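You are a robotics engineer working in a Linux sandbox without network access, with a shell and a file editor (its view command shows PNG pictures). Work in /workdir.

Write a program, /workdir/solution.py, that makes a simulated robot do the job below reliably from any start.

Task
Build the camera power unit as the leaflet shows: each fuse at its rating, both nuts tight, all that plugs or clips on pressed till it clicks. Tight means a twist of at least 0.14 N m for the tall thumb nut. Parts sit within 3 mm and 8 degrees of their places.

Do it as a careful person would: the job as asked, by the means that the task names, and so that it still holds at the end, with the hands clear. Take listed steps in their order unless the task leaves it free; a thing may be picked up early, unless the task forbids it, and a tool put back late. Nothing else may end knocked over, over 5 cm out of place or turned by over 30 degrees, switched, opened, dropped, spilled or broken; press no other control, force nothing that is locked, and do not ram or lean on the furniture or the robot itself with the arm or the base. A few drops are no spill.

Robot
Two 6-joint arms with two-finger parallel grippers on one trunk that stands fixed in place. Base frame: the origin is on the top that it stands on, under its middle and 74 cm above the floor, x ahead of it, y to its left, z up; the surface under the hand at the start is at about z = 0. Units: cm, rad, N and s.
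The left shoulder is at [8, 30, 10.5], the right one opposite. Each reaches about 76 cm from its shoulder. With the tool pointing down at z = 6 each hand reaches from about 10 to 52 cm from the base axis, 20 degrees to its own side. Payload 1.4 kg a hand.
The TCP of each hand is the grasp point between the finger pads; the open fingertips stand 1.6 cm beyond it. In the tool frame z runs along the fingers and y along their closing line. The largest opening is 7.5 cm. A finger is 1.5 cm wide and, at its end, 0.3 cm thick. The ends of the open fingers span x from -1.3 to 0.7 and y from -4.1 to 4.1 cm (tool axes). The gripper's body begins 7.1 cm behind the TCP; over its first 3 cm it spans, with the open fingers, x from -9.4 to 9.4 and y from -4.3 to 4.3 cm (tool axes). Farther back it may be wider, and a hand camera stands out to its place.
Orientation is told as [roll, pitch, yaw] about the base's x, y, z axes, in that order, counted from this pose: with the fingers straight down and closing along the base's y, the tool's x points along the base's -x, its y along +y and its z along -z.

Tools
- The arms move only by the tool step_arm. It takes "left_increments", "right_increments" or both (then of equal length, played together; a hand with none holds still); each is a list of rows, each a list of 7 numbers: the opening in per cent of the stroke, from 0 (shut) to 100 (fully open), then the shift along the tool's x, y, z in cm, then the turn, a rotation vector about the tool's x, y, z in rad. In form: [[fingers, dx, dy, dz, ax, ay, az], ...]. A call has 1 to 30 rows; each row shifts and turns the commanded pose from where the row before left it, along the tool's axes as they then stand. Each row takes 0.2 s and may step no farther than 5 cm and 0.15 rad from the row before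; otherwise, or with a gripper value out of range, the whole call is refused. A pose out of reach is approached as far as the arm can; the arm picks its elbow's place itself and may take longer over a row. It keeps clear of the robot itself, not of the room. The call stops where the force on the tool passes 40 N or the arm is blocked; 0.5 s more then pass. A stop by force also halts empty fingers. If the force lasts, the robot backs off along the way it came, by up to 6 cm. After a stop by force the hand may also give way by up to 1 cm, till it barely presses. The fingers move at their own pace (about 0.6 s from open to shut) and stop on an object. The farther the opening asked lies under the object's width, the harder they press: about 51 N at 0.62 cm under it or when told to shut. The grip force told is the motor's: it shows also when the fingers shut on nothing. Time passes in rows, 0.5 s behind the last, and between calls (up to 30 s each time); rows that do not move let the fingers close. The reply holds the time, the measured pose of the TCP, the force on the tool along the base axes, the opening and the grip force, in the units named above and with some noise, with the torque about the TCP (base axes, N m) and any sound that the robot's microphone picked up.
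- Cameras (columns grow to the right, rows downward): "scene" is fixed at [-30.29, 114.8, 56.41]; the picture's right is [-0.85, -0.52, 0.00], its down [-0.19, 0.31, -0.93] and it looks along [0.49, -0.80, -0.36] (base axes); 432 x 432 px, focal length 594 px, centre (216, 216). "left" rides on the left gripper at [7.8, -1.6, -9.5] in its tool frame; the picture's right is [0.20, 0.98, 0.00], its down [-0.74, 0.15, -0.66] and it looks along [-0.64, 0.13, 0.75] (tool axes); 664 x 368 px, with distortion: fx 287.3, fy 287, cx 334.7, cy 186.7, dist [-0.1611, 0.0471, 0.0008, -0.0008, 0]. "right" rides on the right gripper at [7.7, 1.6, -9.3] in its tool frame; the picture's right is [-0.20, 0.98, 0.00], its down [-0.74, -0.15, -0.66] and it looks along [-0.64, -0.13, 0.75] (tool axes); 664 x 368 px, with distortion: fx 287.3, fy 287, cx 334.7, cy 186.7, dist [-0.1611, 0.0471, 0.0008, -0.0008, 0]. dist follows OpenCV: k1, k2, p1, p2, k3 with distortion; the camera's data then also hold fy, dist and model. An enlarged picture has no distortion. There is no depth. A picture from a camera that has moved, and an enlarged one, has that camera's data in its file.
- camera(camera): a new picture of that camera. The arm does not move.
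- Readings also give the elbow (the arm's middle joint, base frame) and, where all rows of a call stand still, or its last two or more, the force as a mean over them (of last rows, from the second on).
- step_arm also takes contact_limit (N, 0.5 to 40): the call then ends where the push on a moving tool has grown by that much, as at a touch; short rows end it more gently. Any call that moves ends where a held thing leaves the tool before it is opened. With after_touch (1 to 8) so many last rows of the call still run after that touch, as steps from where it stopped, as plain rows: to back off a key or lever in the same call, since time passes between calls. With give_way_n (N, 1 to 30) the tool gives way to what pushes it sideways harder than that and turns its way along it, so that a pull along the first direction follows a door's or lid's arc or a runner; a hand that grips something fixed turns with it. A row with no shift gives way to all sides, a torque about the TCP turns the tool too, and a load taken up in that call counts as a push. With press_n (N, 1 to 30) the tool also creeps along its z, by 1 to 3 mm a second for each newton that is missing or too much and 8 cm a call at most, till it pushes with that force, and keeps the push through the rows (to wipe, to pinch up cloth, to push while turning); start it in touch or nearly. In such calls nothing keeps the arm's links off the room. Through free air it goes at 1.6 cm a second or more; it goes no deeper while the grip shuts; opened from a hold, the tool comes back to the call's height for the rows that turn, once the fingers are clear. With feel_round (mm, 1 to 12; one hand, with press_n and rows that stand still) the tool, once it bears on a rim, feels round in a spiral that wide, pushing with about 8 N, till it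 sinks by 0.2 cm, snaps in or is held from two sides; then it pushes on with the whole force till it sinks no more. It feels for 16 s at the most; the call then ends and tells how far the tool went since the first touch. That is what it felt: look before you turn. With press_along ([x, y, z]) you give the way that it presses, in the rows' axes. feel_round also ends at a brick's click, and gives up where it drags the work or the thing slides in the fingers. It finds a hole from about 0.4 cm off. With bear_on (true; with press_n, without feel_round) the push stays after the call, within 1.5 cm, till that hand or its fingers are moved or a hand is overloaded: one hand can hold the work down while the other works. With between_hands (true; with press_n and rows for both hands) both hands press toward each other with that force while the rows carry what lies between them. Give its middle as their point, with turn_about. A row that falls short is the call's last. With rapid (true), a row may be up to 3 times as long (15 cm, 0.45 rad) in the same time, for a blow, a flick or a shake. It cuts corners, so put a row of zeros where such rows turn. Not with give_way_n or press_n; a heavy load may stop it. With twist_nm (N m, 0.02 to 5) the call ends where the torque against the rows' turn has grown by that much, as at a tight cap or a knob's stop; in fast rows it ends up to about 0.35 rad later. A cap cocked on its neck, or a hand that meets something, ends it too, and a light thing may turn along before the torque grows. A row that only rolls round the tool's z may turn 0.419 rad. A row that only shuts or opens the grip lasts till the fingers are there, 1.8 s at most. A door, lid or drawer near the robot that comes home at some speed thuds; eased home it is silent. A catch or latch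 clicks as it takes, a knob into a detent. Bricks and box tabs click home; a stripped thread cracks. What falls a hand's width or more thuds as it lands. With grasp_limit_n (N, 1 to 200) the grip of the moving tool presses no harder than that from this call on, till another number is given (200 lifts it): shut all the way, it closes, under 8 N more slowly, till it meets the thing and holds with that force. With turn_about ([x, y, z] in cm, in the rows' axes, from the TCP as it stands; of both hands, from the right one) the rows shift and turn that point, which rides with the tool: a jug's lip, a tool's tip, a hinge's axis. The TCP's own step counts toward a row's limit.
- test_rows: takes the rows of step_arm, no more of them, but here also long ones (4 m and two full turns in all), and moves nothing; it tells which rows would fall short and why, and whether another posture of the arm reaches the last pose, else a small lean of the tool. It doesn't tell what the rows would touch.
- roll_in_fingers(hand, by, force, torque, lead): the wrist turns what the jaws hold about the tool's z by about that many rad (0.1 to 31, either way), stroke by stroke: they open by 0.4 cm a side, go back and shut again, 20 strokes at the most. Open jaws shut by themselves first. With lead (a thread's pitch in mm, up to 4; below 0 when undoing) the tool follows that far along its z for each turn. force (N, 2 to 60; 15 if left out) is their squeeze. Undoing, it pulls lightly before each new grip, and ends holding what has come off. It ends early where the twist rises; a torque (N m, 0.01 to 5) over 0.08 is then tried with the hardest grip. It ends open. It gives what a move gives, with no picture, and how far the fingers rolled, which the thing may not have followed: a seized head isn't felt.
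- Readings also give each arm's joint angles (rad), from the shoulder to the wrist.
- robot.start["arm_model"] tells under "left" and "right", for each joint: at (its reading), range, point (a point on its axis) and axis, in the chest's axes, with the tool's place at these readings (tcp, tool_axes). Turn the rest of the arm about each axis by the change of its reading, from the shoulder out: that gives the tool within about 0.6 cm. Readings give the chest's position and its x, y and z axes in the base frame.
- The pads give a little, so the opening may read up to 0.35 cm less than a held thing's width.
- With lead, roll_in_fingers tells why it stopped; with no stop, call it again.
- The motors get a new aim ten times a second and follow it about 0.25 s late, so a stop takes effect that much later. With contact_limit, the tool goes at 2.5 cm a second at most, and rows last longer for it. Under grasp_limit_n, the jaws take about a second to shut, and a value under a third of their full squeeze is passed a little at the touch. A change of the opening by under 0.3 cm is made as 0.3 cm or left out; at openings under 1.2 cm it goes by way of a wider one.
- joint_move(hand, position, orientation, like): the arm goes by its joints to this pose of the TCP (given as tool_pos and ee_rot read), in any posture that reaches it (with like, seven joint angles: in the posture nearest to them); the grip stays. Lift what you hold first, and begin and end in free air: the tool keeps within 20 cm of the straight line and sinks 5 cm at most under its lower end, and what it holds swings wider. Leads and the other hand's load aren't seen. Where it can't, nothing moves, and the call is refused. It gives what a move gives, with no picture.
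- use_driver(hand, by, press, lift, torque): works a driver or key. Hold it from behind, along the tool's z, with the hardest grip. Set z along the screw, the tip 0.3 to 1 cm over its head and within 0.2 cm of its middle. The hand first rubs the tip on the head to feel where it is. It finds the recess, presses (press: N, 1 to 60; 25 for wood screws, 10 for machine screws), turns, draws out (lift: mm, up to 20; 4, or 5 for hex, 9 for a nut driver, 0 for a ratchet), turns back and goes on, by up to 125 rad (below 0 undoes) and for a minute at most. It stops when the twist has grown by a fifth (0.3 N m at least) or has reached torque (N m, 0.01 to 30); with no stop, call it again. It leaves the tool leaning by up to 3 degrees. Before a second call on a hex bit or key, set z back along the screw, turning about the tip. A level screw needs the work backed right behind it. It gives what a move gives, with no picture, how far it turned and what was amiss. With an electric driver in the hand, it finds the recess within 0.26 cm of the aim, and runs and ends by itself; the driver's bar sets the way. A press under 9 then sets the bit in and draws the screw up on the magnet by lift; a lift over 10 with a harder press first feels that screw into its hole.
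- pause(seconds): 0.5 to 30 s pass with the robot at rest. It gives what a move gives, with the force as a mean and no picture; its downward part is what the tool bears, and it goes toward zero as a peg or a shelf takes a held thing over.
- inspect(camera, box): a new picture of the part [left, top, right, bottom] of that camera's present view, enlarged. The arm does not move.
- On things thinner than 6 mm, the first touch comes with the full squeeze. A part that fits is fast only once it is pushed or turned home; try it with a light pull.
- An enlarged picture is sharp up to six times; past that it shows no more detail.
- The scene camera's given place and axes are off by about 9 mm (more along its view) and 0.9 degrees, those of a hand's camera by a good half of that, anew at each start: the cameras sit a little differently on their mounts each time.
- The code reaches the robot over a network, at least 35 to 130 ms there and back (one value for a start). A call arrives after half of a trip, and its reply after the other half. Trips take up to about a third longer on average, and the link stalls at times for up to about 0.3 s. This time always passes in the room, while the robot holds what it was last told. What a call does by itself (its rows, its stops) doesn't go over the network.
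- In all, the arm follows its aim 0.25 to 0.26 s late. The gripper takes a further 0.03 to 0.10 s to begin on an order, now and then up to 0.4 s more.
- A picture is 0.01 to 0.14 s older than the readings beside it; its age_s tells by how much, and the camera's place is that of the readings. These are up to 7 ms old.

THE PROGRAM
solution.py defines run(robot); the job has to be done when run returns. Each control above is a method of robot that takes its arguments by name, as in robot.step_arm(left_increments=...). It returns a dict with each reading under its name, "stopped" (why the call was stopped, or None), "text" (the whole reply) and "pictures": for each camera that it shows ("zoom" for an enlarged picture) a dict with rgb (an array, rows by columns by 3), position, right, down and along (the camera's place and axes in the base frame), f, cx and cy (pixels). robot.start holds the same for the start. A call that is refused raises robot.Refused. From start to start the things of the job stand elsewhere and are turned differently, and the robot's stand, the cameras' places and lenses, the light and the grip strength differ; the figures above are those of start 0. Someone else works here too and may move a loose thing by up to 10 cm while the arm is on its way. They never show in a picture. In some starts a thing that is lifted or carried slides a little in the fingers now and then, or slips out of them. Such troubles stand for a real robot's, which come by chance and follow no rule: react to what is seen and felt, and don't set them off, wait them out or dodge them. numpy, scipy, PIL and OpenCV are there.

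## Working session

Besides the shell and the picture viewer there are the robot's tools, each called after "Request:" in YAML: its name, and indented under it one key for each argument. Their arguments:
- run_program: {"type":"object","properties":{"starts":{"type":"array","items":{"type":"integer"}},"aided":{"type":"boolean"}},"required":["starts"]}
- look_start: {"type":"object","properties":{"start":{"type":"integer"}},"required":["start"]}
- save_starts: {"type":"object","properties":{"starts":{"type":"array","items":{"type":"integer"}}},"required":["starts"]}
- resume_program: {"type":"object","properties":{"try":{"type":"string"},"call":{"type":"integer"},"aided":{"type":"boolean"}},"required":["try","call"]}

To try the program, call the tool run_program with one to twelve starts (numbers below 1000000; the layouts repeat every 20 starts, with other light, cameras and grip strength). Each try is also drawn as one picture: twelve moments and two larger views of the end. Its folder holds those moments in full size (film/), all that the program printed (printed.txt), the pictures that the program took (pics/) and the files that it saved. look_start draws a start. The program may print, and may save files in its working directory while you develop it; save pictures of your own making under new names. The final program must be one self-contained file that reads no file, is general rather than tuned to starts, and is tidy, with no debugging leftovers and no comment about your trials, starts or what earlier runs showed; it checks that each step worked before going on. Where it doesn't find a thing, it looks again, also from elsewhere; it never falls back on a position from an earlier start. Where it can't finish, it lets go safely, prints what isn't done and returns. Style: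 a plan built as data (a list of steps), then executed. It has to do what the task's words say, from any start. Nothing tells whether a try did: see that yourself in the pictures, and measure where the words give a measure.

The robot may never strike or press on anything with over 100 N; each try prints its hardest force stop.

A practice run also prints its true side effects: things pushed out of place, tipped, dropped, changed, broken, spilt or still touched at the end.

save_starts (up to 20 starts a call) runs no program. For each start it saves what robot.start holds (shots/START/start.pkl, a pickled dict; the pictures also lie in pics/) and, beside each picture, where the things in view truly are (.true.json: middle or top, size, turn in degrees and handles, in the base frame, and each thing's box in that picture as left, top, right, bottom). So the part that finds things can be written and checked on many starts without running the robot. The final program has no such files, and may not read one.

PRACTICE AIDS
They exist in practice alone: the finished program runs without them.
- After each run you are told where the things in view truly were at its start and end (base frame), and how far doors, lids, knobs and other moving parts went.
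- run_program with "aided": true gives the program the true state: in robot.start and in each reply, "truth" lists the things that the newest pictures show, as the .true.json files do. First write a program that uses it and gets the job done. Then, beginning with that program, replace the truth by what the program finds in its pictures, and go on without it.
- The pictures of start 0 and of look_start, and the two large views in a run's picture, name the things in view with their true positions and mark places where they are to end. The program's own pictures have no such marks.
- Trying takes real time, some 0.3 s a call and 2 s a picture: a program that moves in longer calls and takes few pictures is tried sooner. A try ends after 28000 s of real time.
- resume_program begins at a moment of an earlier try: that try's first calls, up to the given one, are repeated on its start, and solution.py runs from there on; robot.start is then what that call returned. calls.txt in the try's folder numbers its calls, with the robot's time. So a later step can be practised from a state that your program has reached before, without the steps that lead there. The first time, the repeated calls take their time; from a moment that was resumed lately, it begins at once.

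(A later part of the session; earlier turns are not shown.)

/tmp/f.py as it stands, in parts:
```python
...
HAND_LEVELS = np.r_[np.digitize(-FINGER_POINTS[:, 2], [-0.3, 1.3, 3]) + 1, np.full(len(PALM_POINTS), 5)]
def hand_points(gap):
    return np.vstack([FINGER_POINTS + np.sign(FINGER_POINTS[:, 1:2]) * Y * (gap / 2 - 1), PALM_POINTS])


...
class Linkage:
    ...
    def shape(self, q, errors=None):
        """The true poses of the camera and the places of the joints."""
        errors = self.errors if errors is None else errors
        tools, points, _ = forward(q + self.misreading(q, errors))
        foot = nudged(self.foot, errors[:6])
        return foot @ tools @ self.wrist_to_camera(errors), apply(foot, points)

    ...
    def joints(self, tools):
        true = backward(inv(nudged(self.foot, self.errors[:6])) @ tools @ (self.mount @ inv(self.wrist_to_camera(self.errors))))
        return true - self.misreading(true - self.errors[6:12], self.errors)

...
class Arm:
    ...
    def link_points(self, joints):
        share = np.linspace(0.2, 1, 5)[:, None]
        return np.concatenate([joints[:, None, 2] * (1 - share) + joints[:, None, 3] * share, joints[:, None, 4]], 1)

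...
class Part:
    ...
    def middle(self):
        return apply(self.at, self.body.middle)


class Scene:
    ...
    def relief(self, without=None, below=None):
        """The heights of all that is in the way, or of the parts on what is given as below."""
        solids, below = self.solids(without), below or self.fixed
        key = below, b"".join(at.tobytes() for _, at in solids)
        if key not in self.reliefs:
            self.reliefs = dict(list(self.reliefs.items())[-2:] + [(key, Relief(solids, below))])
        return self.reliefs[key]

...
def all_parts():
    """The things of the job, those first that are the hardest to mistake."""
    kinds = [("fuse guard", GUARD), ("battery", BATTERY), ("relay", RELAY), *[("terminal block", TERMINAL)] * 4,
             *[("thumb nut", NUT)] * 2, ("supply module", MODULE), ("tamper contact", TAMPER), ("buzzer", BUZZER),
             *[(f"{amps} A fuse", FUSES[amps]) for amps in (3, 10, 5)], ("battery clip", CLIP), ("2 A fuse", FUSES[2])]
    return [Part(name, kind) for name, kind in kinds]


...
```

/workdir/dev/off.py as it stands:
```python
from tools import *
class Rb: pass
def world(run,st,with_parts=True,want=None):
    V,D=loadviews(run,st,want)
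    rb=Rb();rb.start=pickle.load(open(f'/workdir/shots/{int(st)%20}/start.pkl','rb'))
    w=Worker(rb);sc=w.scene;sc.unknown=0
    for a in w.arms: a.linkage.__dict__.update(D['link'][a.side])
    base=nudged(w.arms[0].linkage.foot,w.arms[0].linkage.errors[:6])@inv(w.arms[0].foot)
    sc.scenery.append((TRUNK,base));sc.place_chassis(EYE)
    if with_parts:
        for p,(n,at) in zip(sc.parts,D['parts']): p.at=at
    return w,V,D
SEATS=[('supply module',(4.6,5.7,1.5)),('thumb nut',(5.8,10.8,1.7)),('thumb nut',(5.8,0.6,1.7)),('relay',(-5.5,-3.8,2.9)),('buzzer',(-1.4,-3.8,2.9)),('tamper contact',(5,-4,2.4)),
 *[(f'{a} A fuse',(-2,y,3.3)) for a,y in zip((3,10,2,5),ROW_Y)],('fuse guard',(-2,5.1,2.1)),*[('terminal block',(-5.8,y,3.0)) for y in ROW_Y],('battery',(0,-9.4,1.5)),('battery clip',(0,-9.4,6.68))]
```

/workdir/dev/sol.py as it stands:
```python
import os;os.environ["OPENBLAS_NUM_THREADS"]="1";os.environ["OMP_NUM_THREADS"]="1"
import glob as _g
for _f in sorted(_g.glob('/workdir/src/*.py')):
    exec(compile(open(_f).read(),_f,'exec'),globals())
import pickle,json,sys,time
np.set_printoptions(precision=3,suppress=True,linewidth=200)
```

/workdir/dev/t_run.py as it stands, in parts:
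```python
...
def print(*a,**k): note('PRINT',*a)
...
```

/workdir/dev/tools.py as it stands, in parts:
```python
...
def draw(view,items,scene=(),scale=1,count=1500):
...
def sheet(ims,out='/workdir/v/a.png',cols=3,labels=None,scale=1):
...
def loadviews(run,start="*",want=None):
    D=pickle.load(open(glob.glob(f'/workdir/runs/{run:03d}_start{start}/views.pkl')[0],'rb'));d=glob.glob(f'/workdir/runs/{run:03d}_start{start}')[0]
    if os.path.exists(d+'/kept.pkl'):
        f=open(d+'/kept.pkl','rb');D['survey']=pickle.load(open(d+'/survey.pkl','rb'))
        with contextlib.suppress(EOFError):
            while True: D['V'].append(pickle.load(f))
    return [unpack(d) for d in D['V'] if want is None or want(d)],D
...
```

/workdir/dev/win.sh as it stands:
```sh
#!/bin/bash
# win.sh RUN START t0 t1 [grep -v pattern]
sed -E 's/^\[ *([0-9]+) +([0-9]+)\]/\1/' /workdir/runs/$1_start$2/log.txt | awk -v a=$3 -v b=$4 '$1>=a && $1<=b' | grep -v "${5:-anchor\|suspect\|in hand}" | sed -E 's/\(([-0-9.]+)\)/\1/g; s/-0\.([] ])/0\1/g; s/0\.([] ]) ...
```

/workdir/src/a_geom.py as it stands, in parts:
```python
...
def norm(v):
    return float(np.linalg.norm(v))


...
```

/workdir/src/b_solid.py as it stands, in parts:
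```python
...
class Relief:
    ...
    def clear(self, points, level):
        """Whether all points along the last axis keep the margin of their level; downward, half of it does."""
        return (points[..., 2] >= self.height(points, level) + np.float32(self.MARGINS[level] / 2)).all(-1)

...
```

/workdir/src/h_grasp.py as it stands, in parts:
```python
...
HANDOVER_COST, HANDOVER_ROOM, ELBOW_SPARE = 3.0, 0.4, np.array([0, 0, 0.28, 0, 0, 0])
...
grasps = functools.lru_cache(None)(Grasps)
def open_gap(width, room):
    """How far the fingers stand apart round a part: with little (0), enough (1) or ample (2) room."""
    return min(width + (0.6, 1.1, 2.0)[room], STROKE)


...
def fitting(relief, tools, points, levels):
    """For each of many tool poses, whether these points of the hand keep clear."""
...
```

```bash
cd /workdir; cat src/e_arm.py src/c_bench.py; cp runs/030_start406/film/04*.png v/c.png
```

```text
# ======================================================================== the arms

SHOULDER, UPPER_ARM, FOREARM, FOREARM_BEND, WRIST, HAND, HAND_OFFSET = 2.0, 26.4, 25.224, 0.2402, 7.4, 16.62, 4.4
STROKE = 7.5


class Trouble(Exception):
    """A step did not go as it should."""


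def forward(q):
    """Tool poses for joint angles, from the middle of the shoulder; also a point and the axis of each joint."""
    swing, lift, bend, nod, wag, roll = np.moveaxis(q, -1, 0)[..., None]
    out, side = np.cos(swing) * X + np.sin(swing) * Y, np.cos(swing) * Y - np.sin(swing) * X

    def link(pitch):
        return out * np.sin(pitch) + Z * np.cos(pitch)

    elbow = SHOULDER * out + UPPER_ARM * link(lift)
    wrist = elbow + FOREARM * link(lift + bend - FOREARM_BEND)
    ahead, back = link(lift + bend + nod), link(lift + bend + nod + math.pi / 2)
    hub = wrist + WRIST * ahead
    z, across = ahead * np.cos(wag) + side * np.sin(wag), side * np.cos(wag) - ahead * np.sin(wag)
    x, y = back * np.cos(roll) + across * np.sin(roll), across * np.cos(roll) - back * np.sin(roll)
    tools = poses(np.stack([x, y, z], -1), hub + HAND * z + HAND_OFFSET * x)
    points = np.stack([0 * out, SHOULDER * out, elbow, wrist, hub, hub], -2)
    return tools, points, np.stack([0 * out + Z, side, side, side, -back, z], -2)


def backward(tools):
    """Joint angles for tool poses; an arm that is too short for one is stretched out straight."""
    x, z = tools[..., :3, 0], tools[..., :3, 2]
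    hub = tools[..., :3, 3] - HAND * z - HAND_OFFSET * x
    swing = np.arctan2(hub[..., 1:2], hub[..., :1])
    out, side = np.cos(swing) * X + np.sin(swing) * Y, np.cos(swing) * Y - np.sin(swing) * X

    def dot(a, b):
        return (a * b).sum(-1, keepdims=True)

    wag, pitch = np.arcsin(np.clip(dot(z, side), -1, 1)), np.arctan2(dot(z, out), z[..., 2:]) % (2 * math.pi)
    ahead, back = out * np.sin(pitch) + Z * np.cos(pitch), out * np.cos(pitch) - Z * np.sin(pitch)
    u, v = dot(hub - WRIST * ahead, out) - SHOULDER, (hub - WRIST * ahead)[..., 2:]
    cosine = (u * u + v * v - UPPER_ARM ** 2 - FOREARM ** 2) / (2 * UPPER_ARM * FOREARM)
    knee = np.arccos(np.clip(cosine, -1, 1))
    lift = np.arctan2(u, v) - np.arctan2(FOREARM * np.sin(knee), UPPER_ARM + FOREARM * np.cos(knee))
    bend = knee + FOREARM_BEND
    roll = np.arctan2(dot(x, side * np.cos(wag) - ahead * np.sin(wag)), dot(x, back))
    return np.concatenate([swing, lift, bend, pitch - lift - bend, wag, roll], -1)


def camera_pose(picture):
    u, _, v = np.linalg.svd(np.c_[picture["right"], picture["down"], picture["along"]])
    return pose(u @ v, picture["position"])


class Linkage:
    """Where an arm's camera and fingers truly are for its readings, learnt from sightings of the bench."""

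    # foot (6), zeros of the joints (6), their sag (6), camera mount (6)
    DOUBT = np.r_[5, 5, 0.4, 0.012, 0.012, 0.1, 0.001, [0.05] * 5, 0.001, [0.02] * 5, [0.6] * 3, [0.015] * 3]
    PLAY = np.diag(np.r_[[0.09] * 3, [0.003] * 3] ** 2)

    def __init__(self, foot, mount):
        self.foot, self.given_mount = foot, mount
        self.errors, self.spread = np.zeros(24), np.diag(self.DOUBT ** 2)
        self.sightings, self.seen_mount = [], None

    def wrist_to_camera(self, errors):
        return nudged(self.given_mount, errors[18:])

    @property
    def mount(self):
        """The camera's pose with respect to the fingers."""
        return self.wrist_to_camera(self.errors) if self.seen_mount is None else self.seen_mount

    @staticmethod
    def misreading(q, errors):
        tools, points, axes = forward(q)
        lever = np.cross(axes, tools[..., None, :3, 3] - points)[..., 2] / -30
        return errors[6:12] + errors[12:18] * lever

    def shape(self, q, errors=None):
        """The true poses of the camera and the places of the joints."""
        errors = self.errors if errors is None else errors
        tools, points, _ = forward(q + self.misreading(q, errors))
        foot = nudged(self.foot, errors[:6])
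        return foot @ tools @ self.wrist_to_camera(errors), apply(foot, points)

    def tools(self, q):
        return self.shape(q)[0] @ inv(self.mount)

    def joints(self, tools):
        true = backward(inv(nudged(self.foot, self.errors[:6])) @ tools @ (self.mount @ inv(self.wrist_to_camera(self.errors))))
        return true - self.misreading(true - self.errors[6:12], self.errors)

    def camera_spread(self, q):
        """How unsure the camera's pose is, as a step along the bench's axes."""
        undo = inv(self.shape(q)[0])
        slope = np.array([small_steps(self.shape(q, e)[0] @ undo) for e in self.errors + 1e-4 * np.eye(24)]).T / 1e-4
        to_bench = adjoint(inv(undo))
        return slope @ self.spread @ slope.T + to_bench @ self.PLAY @ to_bench.T

    def misfits(self, errors):
        q, undo, weight = map(np.array, zip(*self.sightings))
        return (weight @ small_steps(self.shape(q, errors)[0] @ undo)[..., None])[..., 0]

    def learn(self, q, camera, spread):
        weight = np.linalg.cholesky(np.linalg.inv(spread + adjoint(camera) @ self.PLAY @ adjoint(camera).T)).T
        self.sightings.append((q, inv(camera), weight))
        for attempt in range(4):
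            misfit = self.misfits(self.errors)
            slope = np.array([self.misfits(e) - misfit for e in self.errors + 1e-5 * np.eye(24)]) / 1e-5
            trust = 1 / np.sqrt(1 + (misfit ** 2).sum(1, keepdims=True) / 30) if attempt > 1 else 1
            slope, misfit = (slope * trust).reshape(24, -1), (misfit * trust).ravel()
            self.spread = np.linalg.inv(slope @ slope.T + np.diag(self.DOUBT ** -2.0))
            self.errors = self.errors - self.spread @ (slope @ misfit + self.errors / self.DOUBT ** 2)
# ======================================================================== the bench
# The bench's frame: on the table under the middle of the chassis as it stands at first, x away from the robot.

BLACK, DARK, STEEL, WHITE = (80, 80, 85), (85, 85, 90), (225, 225, 228), (245, 245, 245)
GREEN, PCB_GREEN, BOARD_BLUE, WOOD = (82, 192, 104), (57, 115, 77), (88, 118, 160), (185, 150, 117)
TABLE_GREY, SHIRT = (215, 215, 215), (200, 105, 60)
BOARD_TOP, FLOOR_TOP, PCB_TOP, WALL_TOP = 0.9, 1.5, 2.1, 3.3
FUSE_X, TERMINAL_X, ROW_Y = -2.0, -5.8, (10.2, 6.8, 3.4, 0.0)
STUDS, STUD_TOP = ((5.8, 10.8), (5.8, 0.6)), 2.7
HOLDER_Y = (18.5, 23.0, 27.5, 32.0)


def socket(colour, x, y, outer, inner, z0, z1, lead=0.09):
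    return walls(colour, rect(*outer, x, y), rect(*inner, x, y), z0, z1, lead)


def stud(x, y, radius, z0, z1):
    foot, tip = ring(radius, x, y, 12), ring(radius - 0.08, x, y, 12)
    return loft((200, 200, 205), (foot, z0), (foot, z1 - 0.12), (tip, z1))


def chassis_pieces():
    pieces = [prism(STEEL, outline, BOARD_TOP, WALL_TOP - 0.01, 0.06) for side in (1, -1)
              for outline in (rect(0.395, 25.99, side * 8.3), rect(16.99, 0.395, 0, side * 12.8))]
    pieces += [prism(STEEL, rect(16.2, 25.2), BOARD_TOP, FLOOR_TOP),
               prism(PCB_GREEN, rect(8.39, 17.61, -3.795, 3.3), FLOOR_TOP, PCB_TOP + 0.01)]
    for y in ROW_Y:
        pieces += socket(BLACK, FUSE_X, y, (0.807, 2.147), (0.2, 1.545), PCB_TOP, 3.293)
        pieces += socket(GREEN, TERMINAL_X, y, (1.267, 1.989), (0.86, 1.58), PCB_TOP, 3.0)
    pieces += socket(BLACK, -5.5, -3.8, (2.884, 2.286), (2.28, 1.68), PCB_TOP, 2.897)
    pieces += socket(BLACK, 5.0, -4.0, (1.485, 2.483), (0.88, 1.88), FLOOR_TOP, 2.393)
    pieces += socket(BLACK, 0.0, -9.4, (10.633, 5.232), (9.86, 4.46), FLOOR_TOP, 2.495)
    pieces += walls(WHITE, ring(0.806, -1.4, -3.8, 14), ring(0.434, -1.4, -3.8, 14), PCB_TOP, 2.895, 0.09)
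    return pieces + [stud(x, y, 0.247, FLOOR_TOP, STUD_TOP) for x, y in STUDS]


def board_pieces():
    """The job board under the chassis, with the holders for the parts."""
    pieces = [prism(WOOD, rect(26.97, 71.98, 2.5), 0, BOARD_TOP, 0.1),
              prism(BOARD_BLUE, rect(26.18, 71.19, 2.5), 0.8, BOARD_TOP + 0.02)]
    holders = [(x, y, size, top) for y in HOLDER_Y
               for x, size, top in ((-0.5, (1.246, 2.593), 1.635), (-6.5, (1.909, 2.626), 1.793))]
    holders += [(-1, -18.5, (3.338, 2.728), 1.585), (-1, -25, (1.925, 1.925), 1.695), (-1, -31.5, (1.922, 2.921), 1.695)]
    for x, y, size, top in holders:
        pieces += socket(BLACK, x, y, size, np.subtract(size, 1.01), BOARD_TOP, top, 0.001)
    return pieces + [stud(x, 17, 0.215, BOARD_TOP, 2.1) for x in (6.5, 12.5)]


CHASSIS, BOARD = Body(chassis_pieces()), Body(board_pieces())
TABLE = Body([prism(TABLE_GREY, rect(75, 110, -8, 0), -3, 0)])
TRUNK = Body([prism(DARK, ring(7, n=12), 0, 60)] + [piece for y in (30, -30) for piece in (
    prism(DARK, rect(9, 22.5, 5.8, y), 0, 1), prism(DARK, ring(5.2, 6, y, 8), 0, 14))])
SHIRT_FOOT = np.array([(-13, -4), (-12, -7), (-6.5, -11), (-0.5, -12), (9.5, -11.5), (12.5, 7), (-1.5, 12), (-10.5, 6)])
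LEAFLET_WIDTH = 43
SCENERY = Body([loft(WHITE, (rect(17, LEAFLET_WIDTH, 26.5), 0), (rect(6, LEAFLET_WIDTH, 30), 27)), prism(WHITE, rect(8, 130, 34), 0, 30),
                loft(SHIRT, *((size * SHIRT_FOOT + (9.5, 51), z) for size, z in ((0.9, 0), (0.85, 6), (0.7, 14.3))))])


# ======================================================================== the hand
# In the tool frame; gap is the distance between the pads.


# height, back, front, inner face, outer face at the back and at the front
FINGER = ((1.6, -0.53, 0.7, 0.04, 0.33, 0.33), (-1.16, -2.5, 0.9, 0.04, 0.3, 0.69), (-4.5, -4.9, 1.0, 0.26, 0.6, 2.0),
          (-5.6, -9.6, 1.0, 0.3, 2.6, 2.5), (-6.9, -9.6, 1.0, 0.3, 2.6, 2.6))
FINGERTIP = np.array([0.08, 0, 1.6])
PALM = [prism(DARK, rect(10.2, 8.6, -4.3), -9.2, -6.6), prism(DARK, ring(2.9, -4.4, 0, 8), -19.5, -9.2),
        prism(DARK, rect(2.2, 4, -8), -11.6, -9.2)]
CAMERA_MOUNT = [loft(DARK, (rect(0.8, 6, 8.4), -12.6), (rect(3.4, 6, 8.4), -10.8), (rect(0.8, 6, 8.4), -9.1)),
                prism(DARK, rect(9, 3, 3), -12.6, -10.6)]


def finger_pieces(gap, sections=FINGER):
    def level(side, z, back, front, inner, outer_back, outer_front):
        return np.c_[[front, back, back, front], side * (gap / 2 + np.array([inner, inner, outer_back, outer_front]))], z

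    return [loft(DARK, level(side, *a), level(side, *b)) for side in (1, -1) for a, b in zip(sections, sections[1:])]


@functools.lru_cache(None)
def hand(gap, with_camera=True):
    return Body(finger_pieces(gap) + PALM + (CAMERA_MOUNT if with_camera else []))


PALM_POINTS = Body(PALM + CAMERA_MOUNT).outline(1.5)
FINGER_POINTS = np.vstack([Body(finger_pieces(2.0, FINGER[:2])).outline(0.45), Body(finger_pieces(2.0, FINGER[1:])).outline(1.0)])
HAND_HULL = Body(finger_pieces(4.0) + PALM + CAMERA_MOUNT).outline(5.0)
HAND_OUTLINE = np.r_[np.flatnonzero(FINGER_POINTS[:, 2] > -1.2), np.arange(0, len(FINGER_POINTS) + len(PALM_POINTS), 3)]
HAND_LEVELS = np.r_[np.digitize(-FINGER_POINTS[:, 2], [-0.3, 1.3, 3]) + 1, np.full(len(PALM_POINTS), 5)]


def hand_points(gap):
    return np.vstack([FINGER_POINTS + np.sign(FINGER_POINTS[:, 1:2]) * Y * (gap / 2 - 1), PALM_POINTS])
```

```bash
cd /workdir; sed -n '/^class Relief/,$p' src/b_solid.py; cd dev; cat > x1.py <<'E'
from off import *
import sol
sol.note=print
w,V,D=world(30,406)
for p,at in zip(w.scene.parts,D['stock']): p.at=at
for p in w.scene.parts: print(p.name,p.middle.round(1),end='; ')
p=[p for p in w.scene.parts if p.name=='supply module'][0]
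ways=grasps(p.kind);arm=w.arms[0];relief=w.scene.relief(p)
tools=p.at@ways.tools;wd=ways.widths
i=np.flatnonzero((tools[:,2,2]<-0.3)&(np.abs(tools[:,2,1])<0.75));print(len(i),np.unique(wd[i]))
t=tools[i];width=5.09
q=arm.linkage.joints(t);spare=np.minimum(q-arm.low-ELBOW_SPARE,arm.high-q).min(1)
A=spare>0.05
hp=hand_points(open_gap(width,0))
B=fitting(relief,t,hp,HAND_LEVELS)
cams,j=arm.linkage.shape(q)
C=relief.clear(arm.link_points(j),-1)
print(A.sum(),B.sum(),C.sum(),(A&B).sum(),(A&C).sum(),(B&C).sum(),(A&B&C).sum())
for lv in range(1,6):
    m=HAND_LEVELS==lv
    if m.any(): print(lv,(fitting(relief,t,hp[m],HAND_LEVELS[m])&A&C).sum())
print(np.unique(t[A&C,:3,2].round(1),axis=0))
print(np.unique(t[B,:3,2].round(1),axis=0))
E
python3 x1.py
```

```text
class Relief:
    """Heights over the bench, also widened by several margins, to test points for collisions."""

    CELL, STEP, CORNER, SHAPE = 0.1, 0.005, (-48.0, -62.0), (820, 1240)
    MARGINS = np.array([0, 0.1, 0.2, 0.3, 0.5, 0.8, 1.2, 1.8, 4.5])

    def __init__(self, scene, below=None):
        self.heights = np.zeros((len(self.MARGINS), *self.SHAPE), np.int16) if below is None else below.heights.copy()
        for body, at in scene:
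            self.add(body, at)

    def cells(self, points):
        return np.array([np.clip((points[..., k] - self.CORNER[k]) / self.CELL + 0.5, 0, self.SHAPE[k] - 1) for k in (0, 1)], np.int32)

    def add(self, body, at):
        corners = apply(at, body.corners)
        low, high = self.cells(corners.min(0) - self.MARGINS[-1]), self.cells(corners.max(0) + self.MARGINS[-1]) + 1
        top = np.zeros(high - low, np.float32)
        for piece in (p for p in body.pieces if p.solid):
            corners = apply(at, piece.corners)
            a, b = self.cells(corners.min(0)), self.cells(corners.max(0)) + 1
            x, y = (self.CORNER[k] + self.CELL * np.arange(a[k], b[k]) for k in (0, 1))
            upper, lower = np.full(b - a, corners[:, 2].max()), np.full(b - a, -np.inf)
            for nx, ny, nz, d in piece.planes @ inv(at):
                z = (0.4 * self.CELL * math.hypot(nx, ny) - d - nx * x[:, None] - ny * y) / (nz or 1e-9)
                upper, lower = (np.minimum(upper, z), lower) if nz >= 0 else (upper, np.maximum(lower, z))
            window = top[a[0] - low[0]:b[0] - low[0], a[1] - low[1]:b[1] - low[1]]
            np.maximum(window, np.where(upper >= lower, upper, 0), out=window)
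        top, grown = np.int16(np.rint(top / self.STEP)), 0
        for heights, margin in zip(self.heights, self.MARGINS):
            while grown < round(margin / self.CELL):
                top = cv2.dilate(top, cv2.getStructuringElement((cv2.MORPH_CROSS, cv2.MORPH_RECT)[grown % 2], (3, 3)))
                grown += 1
            window = heights[low[0]:high[0], low[1]:high[1]]
            window[:] = np.maximum(window, top)

    def height(self, points, level=0):
        row, column = self.cells(points)
        layer = np.int32(np.asarray(level) % len(self.MARGINS) * self.SHAPE[0])
        return self.heights.take((layer + row) * self.SHAPE[1] + column) * np.float32(self.STEP)

    def clear(self, points, level):
        """Whether all points along the last axis keep the margin of their level; downward, half of it does."""
        return (points[..., 2] >= self.height(points, level) + np.float32(self.MARGINS[level] / 2)).all(-1)

    def in_sight(self, eyes, points):
        way = unit(eyes - points)[..., None, :] * np.geomspace(0.6, 14, 14)[:, None]
        return self.clear(points[..., None, :] + way, 0)
fuse guard [ -7.  -39.2   1.3]; battery [  9.  -20.    3.6]; relay [ 12.4 -14.9   2. ]; terminal block [-5.6 36.   1.6]; terminal block [-13.2  19.9   0.8]; terminal block [-17.7   8.9   0.6]; terminal block [-6.5 18.5  2.1]; thumb nut [ 8.6 17.9  1.8]; thumb nut [13.9 16.4  1.7]; supply module [17.3 30.3  2. ]; tamper contact [  2.7 -33.    1.5]; buzzer [ -3.2 -28.1   2. ]; 3 A fuse [-9.  24.9  1.2]; 10 A fuse [-1.1 35.7  1.2]; 5 A fuse [ 0.7 29.5  1.3]; battery clip [ 11.  -27.8   2.1]; 2 A fuse [ 4.  20.6  1.2]; 2632 [5.09]
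0 20 1638 0 0 20 0
1 0
2 0
3 0
4 0
5 0
[]
[[-0.2 -0.3 -0.9]
 [-0.2 -0.1 -1. ]]
```

View /workdir/v/c.png

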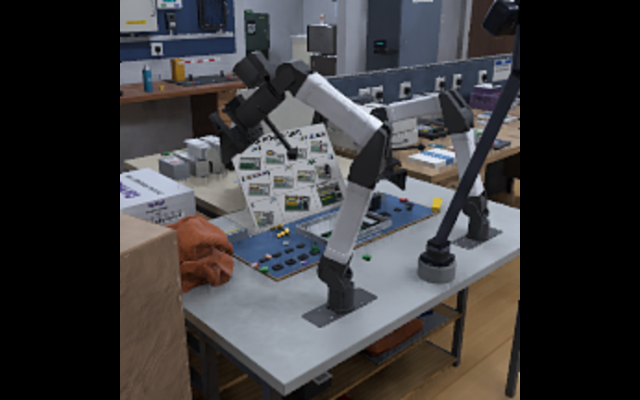

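```bash
cd /workdir; for s in 400 401 405 410 413 417 418; do grep -B3 "other hand did not see" runs/030_start$s/log.txt | grep "sight" | sed "s/^/$s /" | cut -c1-110; done; echo; for s in 400 401 405 410 413 417 418; do grep -B4 "at part.*over" runs/030_start$s/log.txt | grep "sight" | sed "s/^/$s /" | cut -c1-60; done
```

```text
400 [1532 3499] sight terminal block 0.11 670 [ 0.01 -0.01 -0.01] [0.02 0.01 0.08]
401 [1548 3365] sight terminal block 0.1 843 [-0.14 -0.02 -0.03] [ 0. 0.01 -0. ]
401 [1769 3759] sight terminal block 0.04 786 [0.19 0.12 0.27] [-0.01 0. -0.02]
405 [1707 3645] sight terminal block 0.1 795 [-0.09 -0.16 -0.16] [-0.02 -0.01 -0.03]
413 [1486 3519] sight terminal block 0.1 820 [-0. -0.07 -0.07] [-0. -0.01 0. ]
418 [1830 3974] sight terminal block 0.09 791 [-0.03 0.03 -0.15] [-0.02 -0. -0.01]
418 [1963 4208] sight terminal block 0.03 736 [-0.02 0.04 -0.03] [ 0. -0.01 0.01]

400 [ 753 1740] sight relay 0.37 629 [-0.11 0.07 -0.04] [-0.
400 [ 864 1986] sight tamper contact 0.28 483 [-0.09 0.05 0.
400 [1120 2622] sight 2 A fuse 0.33 308 [ 0.05 0.02 -0.01] [
400 [1310 3091] sight fuse guard 0.58 158 [-0.04 0.01 -0.05]
400 [1453 3354] sight terminal block 0.33 776 [ 0.05 0.04 -0
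400 [1594 3606] sight terminal block 0.35 647 [-0.03 0. -0.0
400 [1657 3723] sight terminal block 0.41 900 [ 0.16 -0.04 -
400 [1846 4107] sight battery clip 0.5 673 [-0.01 -0.04 -0.1
401 [ 945 1955] sight 3 A fuse 0.46 291 [ 0. -0.03 0.02] [ 0
401 [1145 2503] sight 2 A fuse 0.33 290 [-0.04 0.07 -0.11] [
401 [1217 2629] sight 2 A fuse 0.42 431 [-0.04 0.02 -0.07] [
401 [1288 2803] sight 5 A fuse 0.45 265 [-0.04 -0.02 -0.07] 
401 [1379 3023] sight fuse guard 0.26 322 [ 0.02 0.11 -0.06]
401 [1464 3210] sight terminal block 0.2 811 [ 0.08 -0.01 0.
401 [1608 3460] sight terminal block 0.62 682 [ 0.04 0.04 -0
401 [1974 4109] sight battery clip 0.67 732 [-0.03 -0.02 -0.
405 [1128 2284] sight tamper contact 0.37 582 [-0.07 -0.02 -
405 [1195 2413] sight 3 A fuse 0.46 280 [-0.01 0.03 -0.05] [
405 [1389 2976] sight 10 A fuse 0.36 345 [ 0.02 -0.09 -0.01]
405 [1456 3104] sight 2 A fuse 0.46 286 [-0.04 -0.04 -0.14] 
405 [1549 3287] sight 5 A fuse 0.42 271 [-0.01 0. -0.03] [ 0
405 [1620 3429] sight fuse guard 0.57 387 [ 0.02 -0.05 0.06]
405 [1830 3826] sight terminal block 0.38 803 [ 0.03 0.03 -0
405 [1899 3950] sight terminal block 0.16 834 [ 0.06 0.06 -0
405 [1965 4073] sight terminal block 0.44 808 [-0.12 -0.02 -
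405 [2028 4193] sight terminal block 0.41 788 [0.06 0.01 0.0
405 [2147 4416] sight battery clip 0.53 721 [-0.04 -0.04 -0.
410 [ 737 1540] sight relay 0.33 586 [-0.08 -0.04 -0.22] [-0
410 [ 840 1748] sight tamper contact 0.38 621 [ 0.01 0.01 -0
410 [1153 2556] sight fuse guard 0.6 152 [ 0.06 0.03 -0.04] 
410 [1449 3390] sight terminal block 0.45 813 [0.01 0.01 0.0
410 [1526 3526] sight terminal block 0.42 799 [-0.06 0.01 0.
410 [1595 3642] sight terminal block 0.35 804 [-0.04 0.09 0.
410 [1666 3768] sight terminal block 0.5 621 [ 0.06 -0.01 -0
410 [1802 4017] sight battery clip 0.48 713 [-0.06 0.01 -0.0
413 [ 809 1792] sight tamper contact 0.33 686 [-0.11 0.02 -0
413 [ 901 1985] sight 3 A fuse 0.48 283 [-0.01 0. -0.08] [ 0
413 [ 964 2123] sight 10 A fuse 0.28 303 [ 0.12 -0.04 0.06] 
413 [1211 2832] sight 2 A fuse 0.41 291 [-0.02 0.05 -0.04] [
413 [1554 3624] sight terminal block 0.46 748 [-0.01 -0. 0.0
413 [1628 3762] sight terminal block 0.34 786 [ 0.03 0. -0.0
413 [1795 4068] sight terminal block 0.34 682 [-0.02 0. -0.0
413 [2213 4987] sight battery clip 0.53 732 [-0.19 0.05 -0.1
417 [ 780 1747] sight relay 0.38 710 [-0.06 -0.03 -0.06] [ 0
417 [ 880 1950] sight tamper contact 0.22 630 [-0.12 -0.03 0
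417 [1006 2242] sight 2 A fuse 0.17 451 [0.03 0.04 0.08] [-0
417 [1018 2262] sight 2 A fuse 0.19 448 [0.01 0.1 0.11] [-0.
417 [1080 2369] sight 2 A fuse 0.65 147 [-0.01 -0.08 0.04] [
417 [1191 2630] sight fuse guard 0.36 327 [ 0.01 -0.01 0.01]
417 [1273 2810] sight terminal block 0.4 856 [-0.06 -0.04 0.
417 [1343 2944] sight terminal block 0.34 775 [-0.08 -0.05 0
417 [1488 3158] sight terminal block 0.33 834 [-0.03 -0. 0.0
417 [1562 3300] sight terminal block 0.49 893 [-0.07 -0.08 -
417 [1671 3500] sight battery clip 0.54 696 [-0.11 -0.03 -0.
418 [1078 2251] sight 3 A fuse 0.44 270 [-0.03 0.04 0.01] [ 
418 [1625 3484] sight 5 A fuse 0.36 314 [ 0.05 -0.02 0.04] [
418 [1892 4073] sight terminal block 0.46 779 [-0.04 -0.02 -
418 [2025 4309] sight terminal block 0.46 807 [ 0.09 0.02 -0
418 [2114 4476] sight terminal block 0.4 784 [-0. 0. 0.02] [
418 [2193 4626] sight terminal block 0.23 746 [-0.16 0. 0.05
418 [2371 4950] sight battery clip 0.26 666 [-0.02 0. -0. ] 
```

```bash
cd /workdir/dev; rm -f ../v/*.png; cat > x2.py <<'E'
from tools import *
K={p.name:p.body for p in all_parts()};ims=[];L=[]
for s,t in ((400,1532),(401,1548),(401,1769),(405,1707),(413,1486),(418,1830),(418,1963),(405,1899)):
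    V,D=loadviews(30,s);v=min((v for v in V if v.tag=='sight'),key=lambda v:abs(v.time-t))
    im=draw(v,[(K[v.name],v.part_at)],count=250);h,w=im.shape[:2];ims.append(im[:,max(0,w//2-184):w//2+184]);L.append(f'{s} {v.time:.0f}')
sheet(ims,cols=4,labels=L,scale=0.8)
E
python3 x2.py; cat ../src/d_vision.py
```

```text
# ======================================================================== fitting models to pictures

SEARCH = 14


class View:
    """A picture without distortion, and the pose of its camera."""

    def __init__(self, picture, at, balance=(1, 1, 1)):
        rgb = picture["rgb"].astype(np.float32)
        self.f, self.centre = picture["f"], np.array([picture["cx"], picture["cy"]]) - 0.5
        self.size = np.array(rgb.shape[1::-1])
        self.valid = np.ones(rgb.shape[:2], np.uint8)
        if "dist" in picture:
            self.valid[:5] = 0
            lens = np.array([[self.f, 0, self.centre[0]], [0, picture["fy"], self.centre[1]], [0, 0, 1]])
            self.size, self.centre = self.size + (200, 110), self.centre + (100, 55)
            ideal = np.array([[self.f, 0, self.centre[0]], [0, self.f, self.centre[1]], [0, 0, 1]])
            maps = cv2.initUndistortRectifyMap(lens, np.array(picture["dist"], float), None, ideal,
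                                               tuple(map(int, self.size)), cv2.CV_32FC1)
            rgb = cv2.remap(rgb, *maps, cv2.INTER_CUBIC, borderMode=cv2.BORDER_REPLICATE)
            self.valid = cv2.remap(self.valid, *maps, cv2.INTER_NEAREST)
        self.rgb, self.at, self.own, self.oddities = np.maximum(rgb, 0) * np.float32(balance), at, [], None
        self.valid = cv2.erode(self.valid, np.ones((7, 7), np.uint8), borderValue=0)

    @property
    def eye(self):
        return self.at[:3, 3]

    def moved(self, by):
        self.at, self.own = by @ self.at, [(body, by @ at) for body, at in self.own]
        return self

    def project(self, points):
        p = apply(inv(self.at), points)
        return p[..., :2] / np.maximum(p[..., 2:], 1e-3) * self.f + self.centre

    def rays(self, pixels):
        p = (np.asarray(pixels, float) - self.centre) / self.f
        return unit(np.concatenate([p, np.ones_like(p[..., :1])], -1)) @ self.at[:3, :3].T

    def on_level(self, pixels, z):
        rays = self.rays(pixels)
        return self.eye + rays * ((z - self.eye[2]) / np.minimum(rays[..., 2:], -1e-3))

    def holds(self, pixels):
        u, v = np.clip(np.rint(pixels), 0, self.size - 1).astype(int).T
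        return self.valid[v, u].T > 0

    def colours(self, pixels, blur=0.0):
        image = cv2.GaussianBlur(self.rgb, (0, 0), blur) if blur else self.rgb
        p = np.float32(pixels)
        if p.ndim == 2:
            return self.colours(p[:, None], blur)[:, 0]
        return cv2.remap(image, p[..., 0], p[..., 1], cv2.INTER_LINEAR, borderMode=cv2.BORDER_REPLICATE)


def shaded(colour, normal):
    return colour * (0.54 + 0.46 * np.clip(normal[:, 2:], -0.4, 1))


def likeness(seen, expected):
    """How well a colour in the picture agrees with the model's, from 0 to 1."""
    a, b = seen.sum(-1, keepdims=True) + 45, expected.sum(-1, keepdims=True) + 45
    hue = (((seen + 15) / a - (expected + 15) / b) ** 2).sum(-1)
    return np.exp(-hue / (2 * 0.11 ** 2) - np.log(a / b)[..., 0] ** 2 / (2 * 0.6 ** 2))


class Edges:
    """Points on the edges of a body that a view should show, with the colours on their two sides."""

    def __init__(self, view, body, at, scene, count):
        eye = apply(inv(at), view.eye)
        facing = body.sides[..., :3] @ eye + body.sides[..., 3] > 0
        outline = facing[:, 0] != facing[:, 1]
        edge = np.flatnonzero(outline | (facing[:, 0] & (body.bend < 0.85)))
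        a, b = body.ends[edge, 0], body.ends[edge, 1]
        length = np.linalg.norm(b - a, axis=1)
        pixel = max(norm(np.clip(eye, body.low, body.high) - eye), 3) / view.f
        self.finest = float(np.clip(0.016 / pixel, 1, 3))
        for _ in range(2):
            run = np.cumsum(length)
            marks = np.arange(1.5 * pixel, run[-1], max(3 * pixel, run[-1] / (30 * count)))
            k = np.searchsorted(run, marks)
            share = 1 - (run[k] - marks) / length[k]
            points = a[k] + (b - a)[k] * share[:, None]
            pixels = view.project(apply(at, points))
            keep = np.flatnonzero(view.holds(pixels))
            if len(keep) == 0:
                break
            length = length * np.isin(np.arange(len(length)), k[keep]) + 1e-9
        keep = keep[::max(1, round(len(keep) / (3 * count)))]
        k, share, points, pixels = k[keep], share[keep], points[keep], pixels[keep]
        along = view.project(apply(at, points + 0.01 * unit(b - a)[k])) - pixels
        across = unit(along) @ [[0, 1], [-1, 0]]
        rays = view.rays(np.vstack([pixels, pixels - 2 * across, pixels + 2 * across]))
        reach, normal, colour, which = (x.reshape(3, len(k), *x.shape[1:])
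                                        for x in cast([(body, at), *scene], view.eye, rays))
        distance = np.linalg.norm(points - eye, axis=1)
        reach = np.minimum(reach, 1e3)
        sides = np.stack([shaded(colour[1], normal[1]), shaded(colour[2], normal[2])], 1)
        differ = (np.abs(colour[1] - colour[2]).sum(1) > 20) | ((normal[1] * normal[2]).sum(1) < 0.85)
        covered = ((which[1:] > 0) & (reach[1:] < distance - 0.3)).any(0)
        keep = (reach[0] > distance - 0.03) & differ & ~covered & (which[1:] == 0).any(0)
        self.view, self.edge, self.share = view, edge[k][keep], share[keep]
        corner = body.sides[self.edge, :, :3].sum(1)
        bulge = unit(np.cross((b - a)[k], points - eye)[keep])
        bulge = np.where(outline[self.edge, None], bulge * np.sign((bulge * corner).sum(1, keepdims=True)), unit(corner))
        self.points = points[keep] + body.rounding[self.edge, None] * (bulge - corner / (1 + body.bend[self.edge, None]))
        self.pixels, self.across = view.project(apply(at, self.points)), across[keep]
        self.sides, self.known = sides[keep], ((which[1:] >= 0) & (colour[1:] != BRASS).any(2)).T[keep]
        local = inv(view.at) @ at
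        p = apply(local, self.points)
        self.gradient = np.c_[self.across, -(self.across * p[:, :2]).sum(1) / p[:, 2]] * view.f / p[:, 2:] @ local[:3, :3]
        self.jacobian = np.c_[self.gradient, np.cross(self.points, self.gradient)]

    def search(self, pace):
        """Rate the places across each edge point, pace pixels apart; gives the ratings and the exact places."""
        steps = np.arange(-SEARCH - 2, SEARCH + 3) * pace
        line = self.pixels[:, None] + steps[:, None] * self.across[:, None]
        along = (self.across @ [[0, 1], [-1, 0]])[:, None] * pace
        seen = self.view.colours(np.vstack([line - along, line, line + along]), 0.5 * pace)
        seen = seen.reshape(3, len(line), len(steps), 3).mean(0)
        slope = np.linalg.norm(seen[:, 2:] - seen[:, :-2], axis=2)
        before, after = seen[:, :-4], seen[:, 4:]
        low, mid, high = slope[:, :-2], slope[:, 1:-1], slope[:, 2:]
        contrast = mid / (30 + np.linalg.norm(before + after, axis=2) / 2)
        rating = (mid >= low) * (mid > high) * contrast ** 2 / (contrast ** 2 + 0.07 ** 2)
        for side, colour in enumerate((before, after)):
            rating *= np.where(self.known[:, side, None], 0.05 + 0.95 * likeness(colour, self.sides[:, side, None]), 0.85)
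        change = self.sides[:, 1] - self.sides[:, 0]
        sure = self.known.all(1) & (np.linalg.norm(change, axis=1) > 0.2 * np.linalg.norm(self.sides, axis=2).max(1))
        agree = (unit(after - before) * unit(change)[:, None]).sum(2)
        rating *= np.where(sure[:, None], np.clip(0.55 + 0.6 * agree, 0.05, 1), 0.8)
        rating *= self.view.holds(line[:, 2:-2])
        exact = np.clip((high - low) / np.maximum(2 * (2 * mid - low - high), 1e-6), -0.5, 0.5)
        return rating, (steps[2:-2] + exact * pace)


class Fit:
    """A pose found in pictures: how well it is supported (0 to 1), by how many points, and its covariance."""

    def __init__(self, at, support=0.0, count=0, spread=None):
        self.at, self.support, self.count, self.spread = at, support, count, spread


def best_step(jacobian, rating, pace, spread, offset):
    """Search the steps that the spread allows for the one that lays most edge points on edges."""
    thin = slice(None, None, max(1, len(rating) // 200))
    jacobian, rating = jacobian[thin] / pace[thin, None], rating[thin].astype(np.float32)
    mean, cov, information = -offset, spread, np.linalg.inv(spread)
    rows = np.arange(len(rating))[:, None]
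    for width in (1.6, 1.3, 1.0, 0.8):
        kernel = np.exp(-np.arange(-4, 5) ** 2 / (2 * width ** 2))
        padded = np.pad(rating, ((0, 0), (5, 5)))
        soft = np.max([np.roll(padded, k - 4, 1) * w for k, w in enumerate(kernel)], 0)
        steps = mean + RANDOM.standard_normal((900, 6)) @ np.linalg.cholesky(cov).T
        steps[0] = mean
        place = np.clip(np.rint(jacobian @ steps.T) + SEARCH + 5, 0, soft.shape[1] - 1).astype(int)
        merit = soft[rows, place].mean(0) - 0.003 * (((steps + offset) @ information) * (steps + offset)).sum(1)
        best = steps[np.argsort(-merit)[:40]]
        mean, cov = best[:4].mean(0), np.cov(best.T) * 0.7 + cov * 0.02
    return mean


def fit(views, body, at, spread, scene=(), count=300):
    """Refine the pose of a body until its edges lie on those in the views; spread is the covariance of at."""
    first, information, cov, result = at, np.linalg.inv(spread), spread, Fit(at)
    for attempt in range(5):
        groups = [g for g in (Edges(v, body, at, [*scene, *v.own], count) for v in views) if len(g.points) > 5]
        if not groups:
            return Fit(first)
        paces = [np.clip(2.5 * np.sqrt(((g.jacobian @ cov) * g.jacobian).sum(1).mean()) / SEARCH, g.finest, 8) for g in groups]
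        rating, place = (np.vstack(x) for x in zip(*(g.search(p) for g, p in zip(groups, paces))))
        jacobian = np.vstack([g.jacobian for g in groups])
        pace = np.concatenate([np.full(len(g.points), p) for g, p in zip(groups, paces)])
        offset = step_between(first, at)
        step = best_step(jacobian, rating, pace, spread, offset) if attempt == 0 else np.zeros(6)
        for width in (2.0, 1.5, 1.2, 0.9, 0.7, 0.6):
            miss = place - (jacobian @ step)[:, None]
            near = rating * np.exp(-miss ** 2 / (2 * (width * pace[:, None]) ** 2))
            total = near.sum(1)
            weight = total / (total + 0.15) / pace ** 2 * min(1, 100 / len(pace))
            normal = (jacobian.T * weight) @ jacobian + information
            pull = jacobian.T @ (weight * (near * miss).sum(1) / (total + 1e-9))
            step = step + np.linalg.solve(normal, pull - information @ (offset + step))
        at, cov = nudged(at, step), np.linalg.inv(normal) * 9
        support = (rating * np.exp(-miss ** 2 / (2 * pace[:, None] ** 2))).max(1).mean()
        result = Fit(at, support, len(pace), cov / 9)
        if paces == [g.finest for g in groups] and np.abs(jacobian @ step / pace).mean() < 0.7:
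            break
    return result


def spread_of(at, along, about, centre=(0, 0, 0), axes=np.eye(3)):
    """Covariance of a pose that is unsure by so much along the given axes and about a point of the body."""
    turn = at[:3, :3].T @ axes
    m = np.zeros((6, 6))
    m[:3, :3], m[3:, 3:] = turn * along, turn * about
    m[:3, 3:] = np.cross(centre, m[3:, 3:].T).T
    return m @ m.T
```

View /workdir/v/a.png

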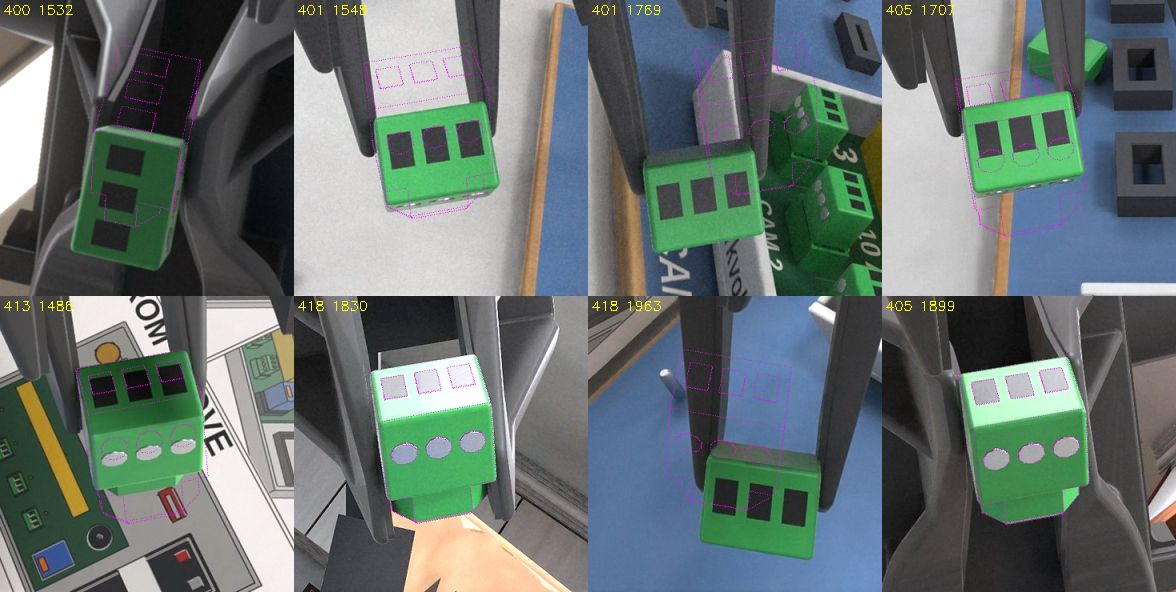

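```bash
cd /workdir; for x in "400 1505 1534" "401 1525 1562" "401 1745 1786" "405 1685 1712" "413 1462 1488" "418 1815 1832" "418 1940 1965"; do set -- $x; echo "== $1"; W=140 dev/win.sh 030 $1 $2 $3 "anchor\|suspect\|examine"; done
```

```text
== 400
1511 sight terminal block .34 783 [-.01 -.12 .04] [0 0 -.01]
1516 at part [-.04 .02 -.04 0 0 0] [.6, -1.1, .8]
1516 gripped 1.12 1.24 51.0
1518 in hand terminal block .34 303 [ .19 -.01 -.45] [ .01 .63 0] gap 1.12
1524 in hand terminal block .41 314 [0 .01 0] [0 0 0] gap 1.12
1531 sight terminal block .11 667 [-.05 -.02 -.11] [ .05 0 .07]
1531 in hand terminal block .41 303 [ .01 .01 0] [.01 0 .02] gap 1.12
1532 sight terminal block .11 670 [ .01 -.01 -.01] [.02 .01 .08]
1532 PRINT terminal block: the other hand did not see it
== 401
1529 sight terminal block .49 610 [-.03 .04 .01] [0 0 0]
1534 at part [ .05 -.06 .02 0 0 0] [-.8, 3.9, 1.2]
1535 gripped 1.53 1.64 54.5
1536 in hand terminal block .42 451 [-.04 -.01 -.02] [0 0 0] gap 1.53
1540 in hand terminal block .27 247 [-.64 .08 -.05] [-.03 -.8 0] gap 1.53
1546 sight terminal block .1 849 [-.14 0 0] [ 0 0 0]
1546 in hand terminal block .27 251 [0 0 0] [-.01 0 -.01] gap 1.53
1548 sight terminal block .1 843 [-.14 -.02 -.03] [ 0 .01 0]
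1548 PRINT terminal block: the other hand did not see it
1556 in hand terminal block .31 472 [ .66 -.09 .01] [.02 .81 0] gap 1.53
1556 said left stopped in row 8 (left hand): the force on the tool passed its limit at 58 N (the readings are from after the stop); the comm
1561 sight terminal block .07 542 [-.06 -.06 -.13] [.07 .02 .02]
1561 left at [ .52 .21 .9 .01 -.14 0] sure False
== 401
1751 sight terminal block .5 632 [ .02 -.02 -.06] [0 .01 0]
1756 at part [-.05 -.11 .08 0 0 .01] [.5, .0, 1.3]
1757 gripped 1.53 1.64 53.8
1758 in hand terminal block .3 345 [ .09 -.02 .07] [ .01 -.01 -.02] gap 1.53
1761 in hand terminal block .29 205 [-.38 .02 -.6] [0 -.85 0] gap 1.53
1768 sight terminal block .1 831 [ .23 -.32 -.19] [-.01 0 -.02]
1768 in hand terminal block .28 205 [ 0 .01 0] [ 0 -.01 0] gap 1.53
1769 sight terminal block .04 786 [.19 .12 .27] [-.01 0 -.02]
1769 PRINT terminal block: the other hand did not see it
1769 said right right hand out of reach, approached as far as the arm can: row 21 (row 21: the arm can't take that pose from this posture; s
1780 in hand terminal block .29 334 [ .38 -.03 .59] [0 .86 0] gap 1.53
1780 said left stopped in row 9 (left hand): the force on the tool passed its limit at 50 N (the readings are from after the stop); the comm
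1785 sight terminal block .01 670 [-.01 0 -.05] [ 0 -.02 .01]
1785 left at [ 1.65 -1.55 1.26 .12 -.11 .07] sure False
== 405
1690 sight terminal block .46 614 [-.05 -.02 0] [0 0 0]
1694 at part [ .02 -.01 .06 0 0 0] [-1.4, .6, 2.5]
1695 gripped 1.5 1.64 60.6
1696 in hand terminal block .45 501 [ .02 -.01 .02] [-.01 0 -.01] gap 1.5
1700 in hand terminal block .3 261 [-.85 .08 .24] [-.02 -.81 .01] gap 1.5
1706 sight terminal block .1 795 [-.08 -.16 -.16] [-.02 -.01 -.02]
1706 in hand terminal block .3 278 [0 0 .01] [-.01 -.01 0] gap 1.5
1707 sight terminal block .1 795 [-.09 -.16 -.16] [-.02 -.01 -.03]
1707 PRINT terminal block: the other hand did not see it
== 413
1467 sight terminal block .46 672 [.01 0 .03] [-.01 .01 0]
1471 at part [-.05 .01 .16 0 0 0] [.7, .6, 1.3]
1472 gripped 1.54 1.64 53.5
1473 in hand terminal block .34 450 [-.08 -.02 0] [ 0 -.01 0] gap 1.54
1479 in hand terminal block .32 289 [-.23 .06 -.03] [-.02 -.39 0] gap 1.54
1485 sight terminal block .09 847 [-.09 .25 .05] [-.02 -.01 -.03]
1485 in hand terminal block .33 305 [ .01 0 -.01] [0 0 -.01] gap 1.54
1486 sight terminal block .1 820 [0 -.07 -.07] [0 -.01 0]
1486 PRINT terminal block: the other hand did not see it
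== 418
1815 in hand terminal block .39 396 [ .03 -.01 .03] [-.02 -.01 -.01] gap 1.55
1821 in hand terminal block .14 392 [0 -.01 0] [0 0 0] gap 1.55
1828 sight terminal block .09 786 [-.01 .04 -.16] [-.02 -.01 -.01]
1828 in hand terminal block .12 392 [0 0 0] [-.01 0 -.01] gap 1.55
1830 sight terminal block .09 791 [-.03 .03 -.15] [-.02 0 -.01]
1830 PRINT terminal block: the other hand did not see it
== 418
1943 sight terminal block .53 669 [-.02 -.07 .05] [-.01 -.02 -.01]
1948 at part [ 0 .05 .07 0 0 .01] [.2, -.5, .8]
1949 gripped 1.55 1.64 51.1
1950 in hand terminal block .27 463 [-.1 0 -.09] [0 -.01 .01] gap 1.55
1954 in hand terminal block .23 334 [-.26 -.01 -.79] [ .01 -.88 0] gap 1.55
1961 sight terminal block .12 718 [-.16 .38 -.25] [0 .02 .02]
1961 in hand terminal block .18 336 [ 0 0 -.01] [ .01 -.01 .01] gap 1.55
1963 sight terminal block .03 736 [-.02 .04 -.03] [ 0 -.01 .01]
1963 PRINT terminal block: the other hand did not see it
```

```bash
cd /workdir/dev; rm -f ../v/*.png; cat > x2.py <<'E'
from tools import *
import glob
K={p.name:p.body for p in all_parts()};ims=[];L=[];cases=[]
for s in (400,401,405,410,413,417,418):
    V=None
    for l in open(f'../runs/030_start{s}/log.txt'):
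        m=re.match(r'\[ *(\d+) +\d+\] in hand (.*?) ([0-9.]+) (\d+) \[(.*?)\] \[(.*?)\]',l)
        if m and float(m[3])>0.2:
            d,r=(np.array(x.split(),float) for x in m.group(5,6))
            if norm(r)>0.25:
                if V is None: V,D=loadviews(30,s)
                k=min((i for i,v in enumerate(V) if v.tag=='hand'),key=lambda i:abs(V[i].time-float(m[1])));v=V[k]
                im=draw(v,[(K[v.name],v.part_at)],count=250);h,w=im.shape[:2];ims.append(im[:,max(0,w//2-184):w//2+184]);L.append(f'{s} {v.time:.0f} s{m[3]} n{m[4]} r{r[1]:.2f}')
print(len(ims));sheet(ims[:30],cols=6,labels=L,scale=0.58)
E
python3 x2.py; sed -n '/^def loadviews/,/^def [a-k]/p' tools.py | head -30
```

```text
20
def loadviews(run,start="*",want=None):
    D=pickle.load(open(glob.glob(f'/workdir/runs/{run:03d}_start{start}/views.pkl')[0],'rb'));d=glob.glob(f'/workdir/runs/{run:03d}_start{start}')[0]
    if os.path.exists(d+'/kept.pkl'):
        f=open(d+'/kept.pkl','rb');D['survey']=pickle.load(open(d+'/survey.pkl','rb'))
        with contextlib.suppress(EOFError):
            while True: D['V'].append(pickle.load(f))
    return [unpack(d) for d in D['V'] if want is None or want(d)],D
import glob
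def topdown(v,x0,x1,y0,y1,z,s=30,grid=1):
    xs=np.arange(x1,x0,-1/s);ys=np.arange(y1,y0,-1/s)
    P=np.stack([*np.meshgrid(xs,ys,indexing='ij'),np.full((len(xs),len(ys)),z)],-1)
    px=v.project(P);im=np.clip(v.colours(px)*0.85,0,255).astype('u1').copy()
    im[v.holds(px.reshape(-1,2)).reshape(im.shape[:2])==0]=0
    for x in np.arange(np.ceil(x0),x1,grid):
        r=min(int((x1-x)*s),im.shape[0]-1);im[r,::4]=(255,255,0);cv2.putText(im,f'{x:g}',(0,r),0,0.35,(255,0,255))
    for y in np.arange(np.ceil(y0),y1,grid):
        c=int((y1-y)*s);im[::4,min(c,im.shape[1]-1)]=(255,255,0);cv2.putText(im,f'{y:g}',(c,im.shape[0]-3),0,0.35,(255,0,255))
    return im
def crop(v,c,r,s=300,im=None):
```

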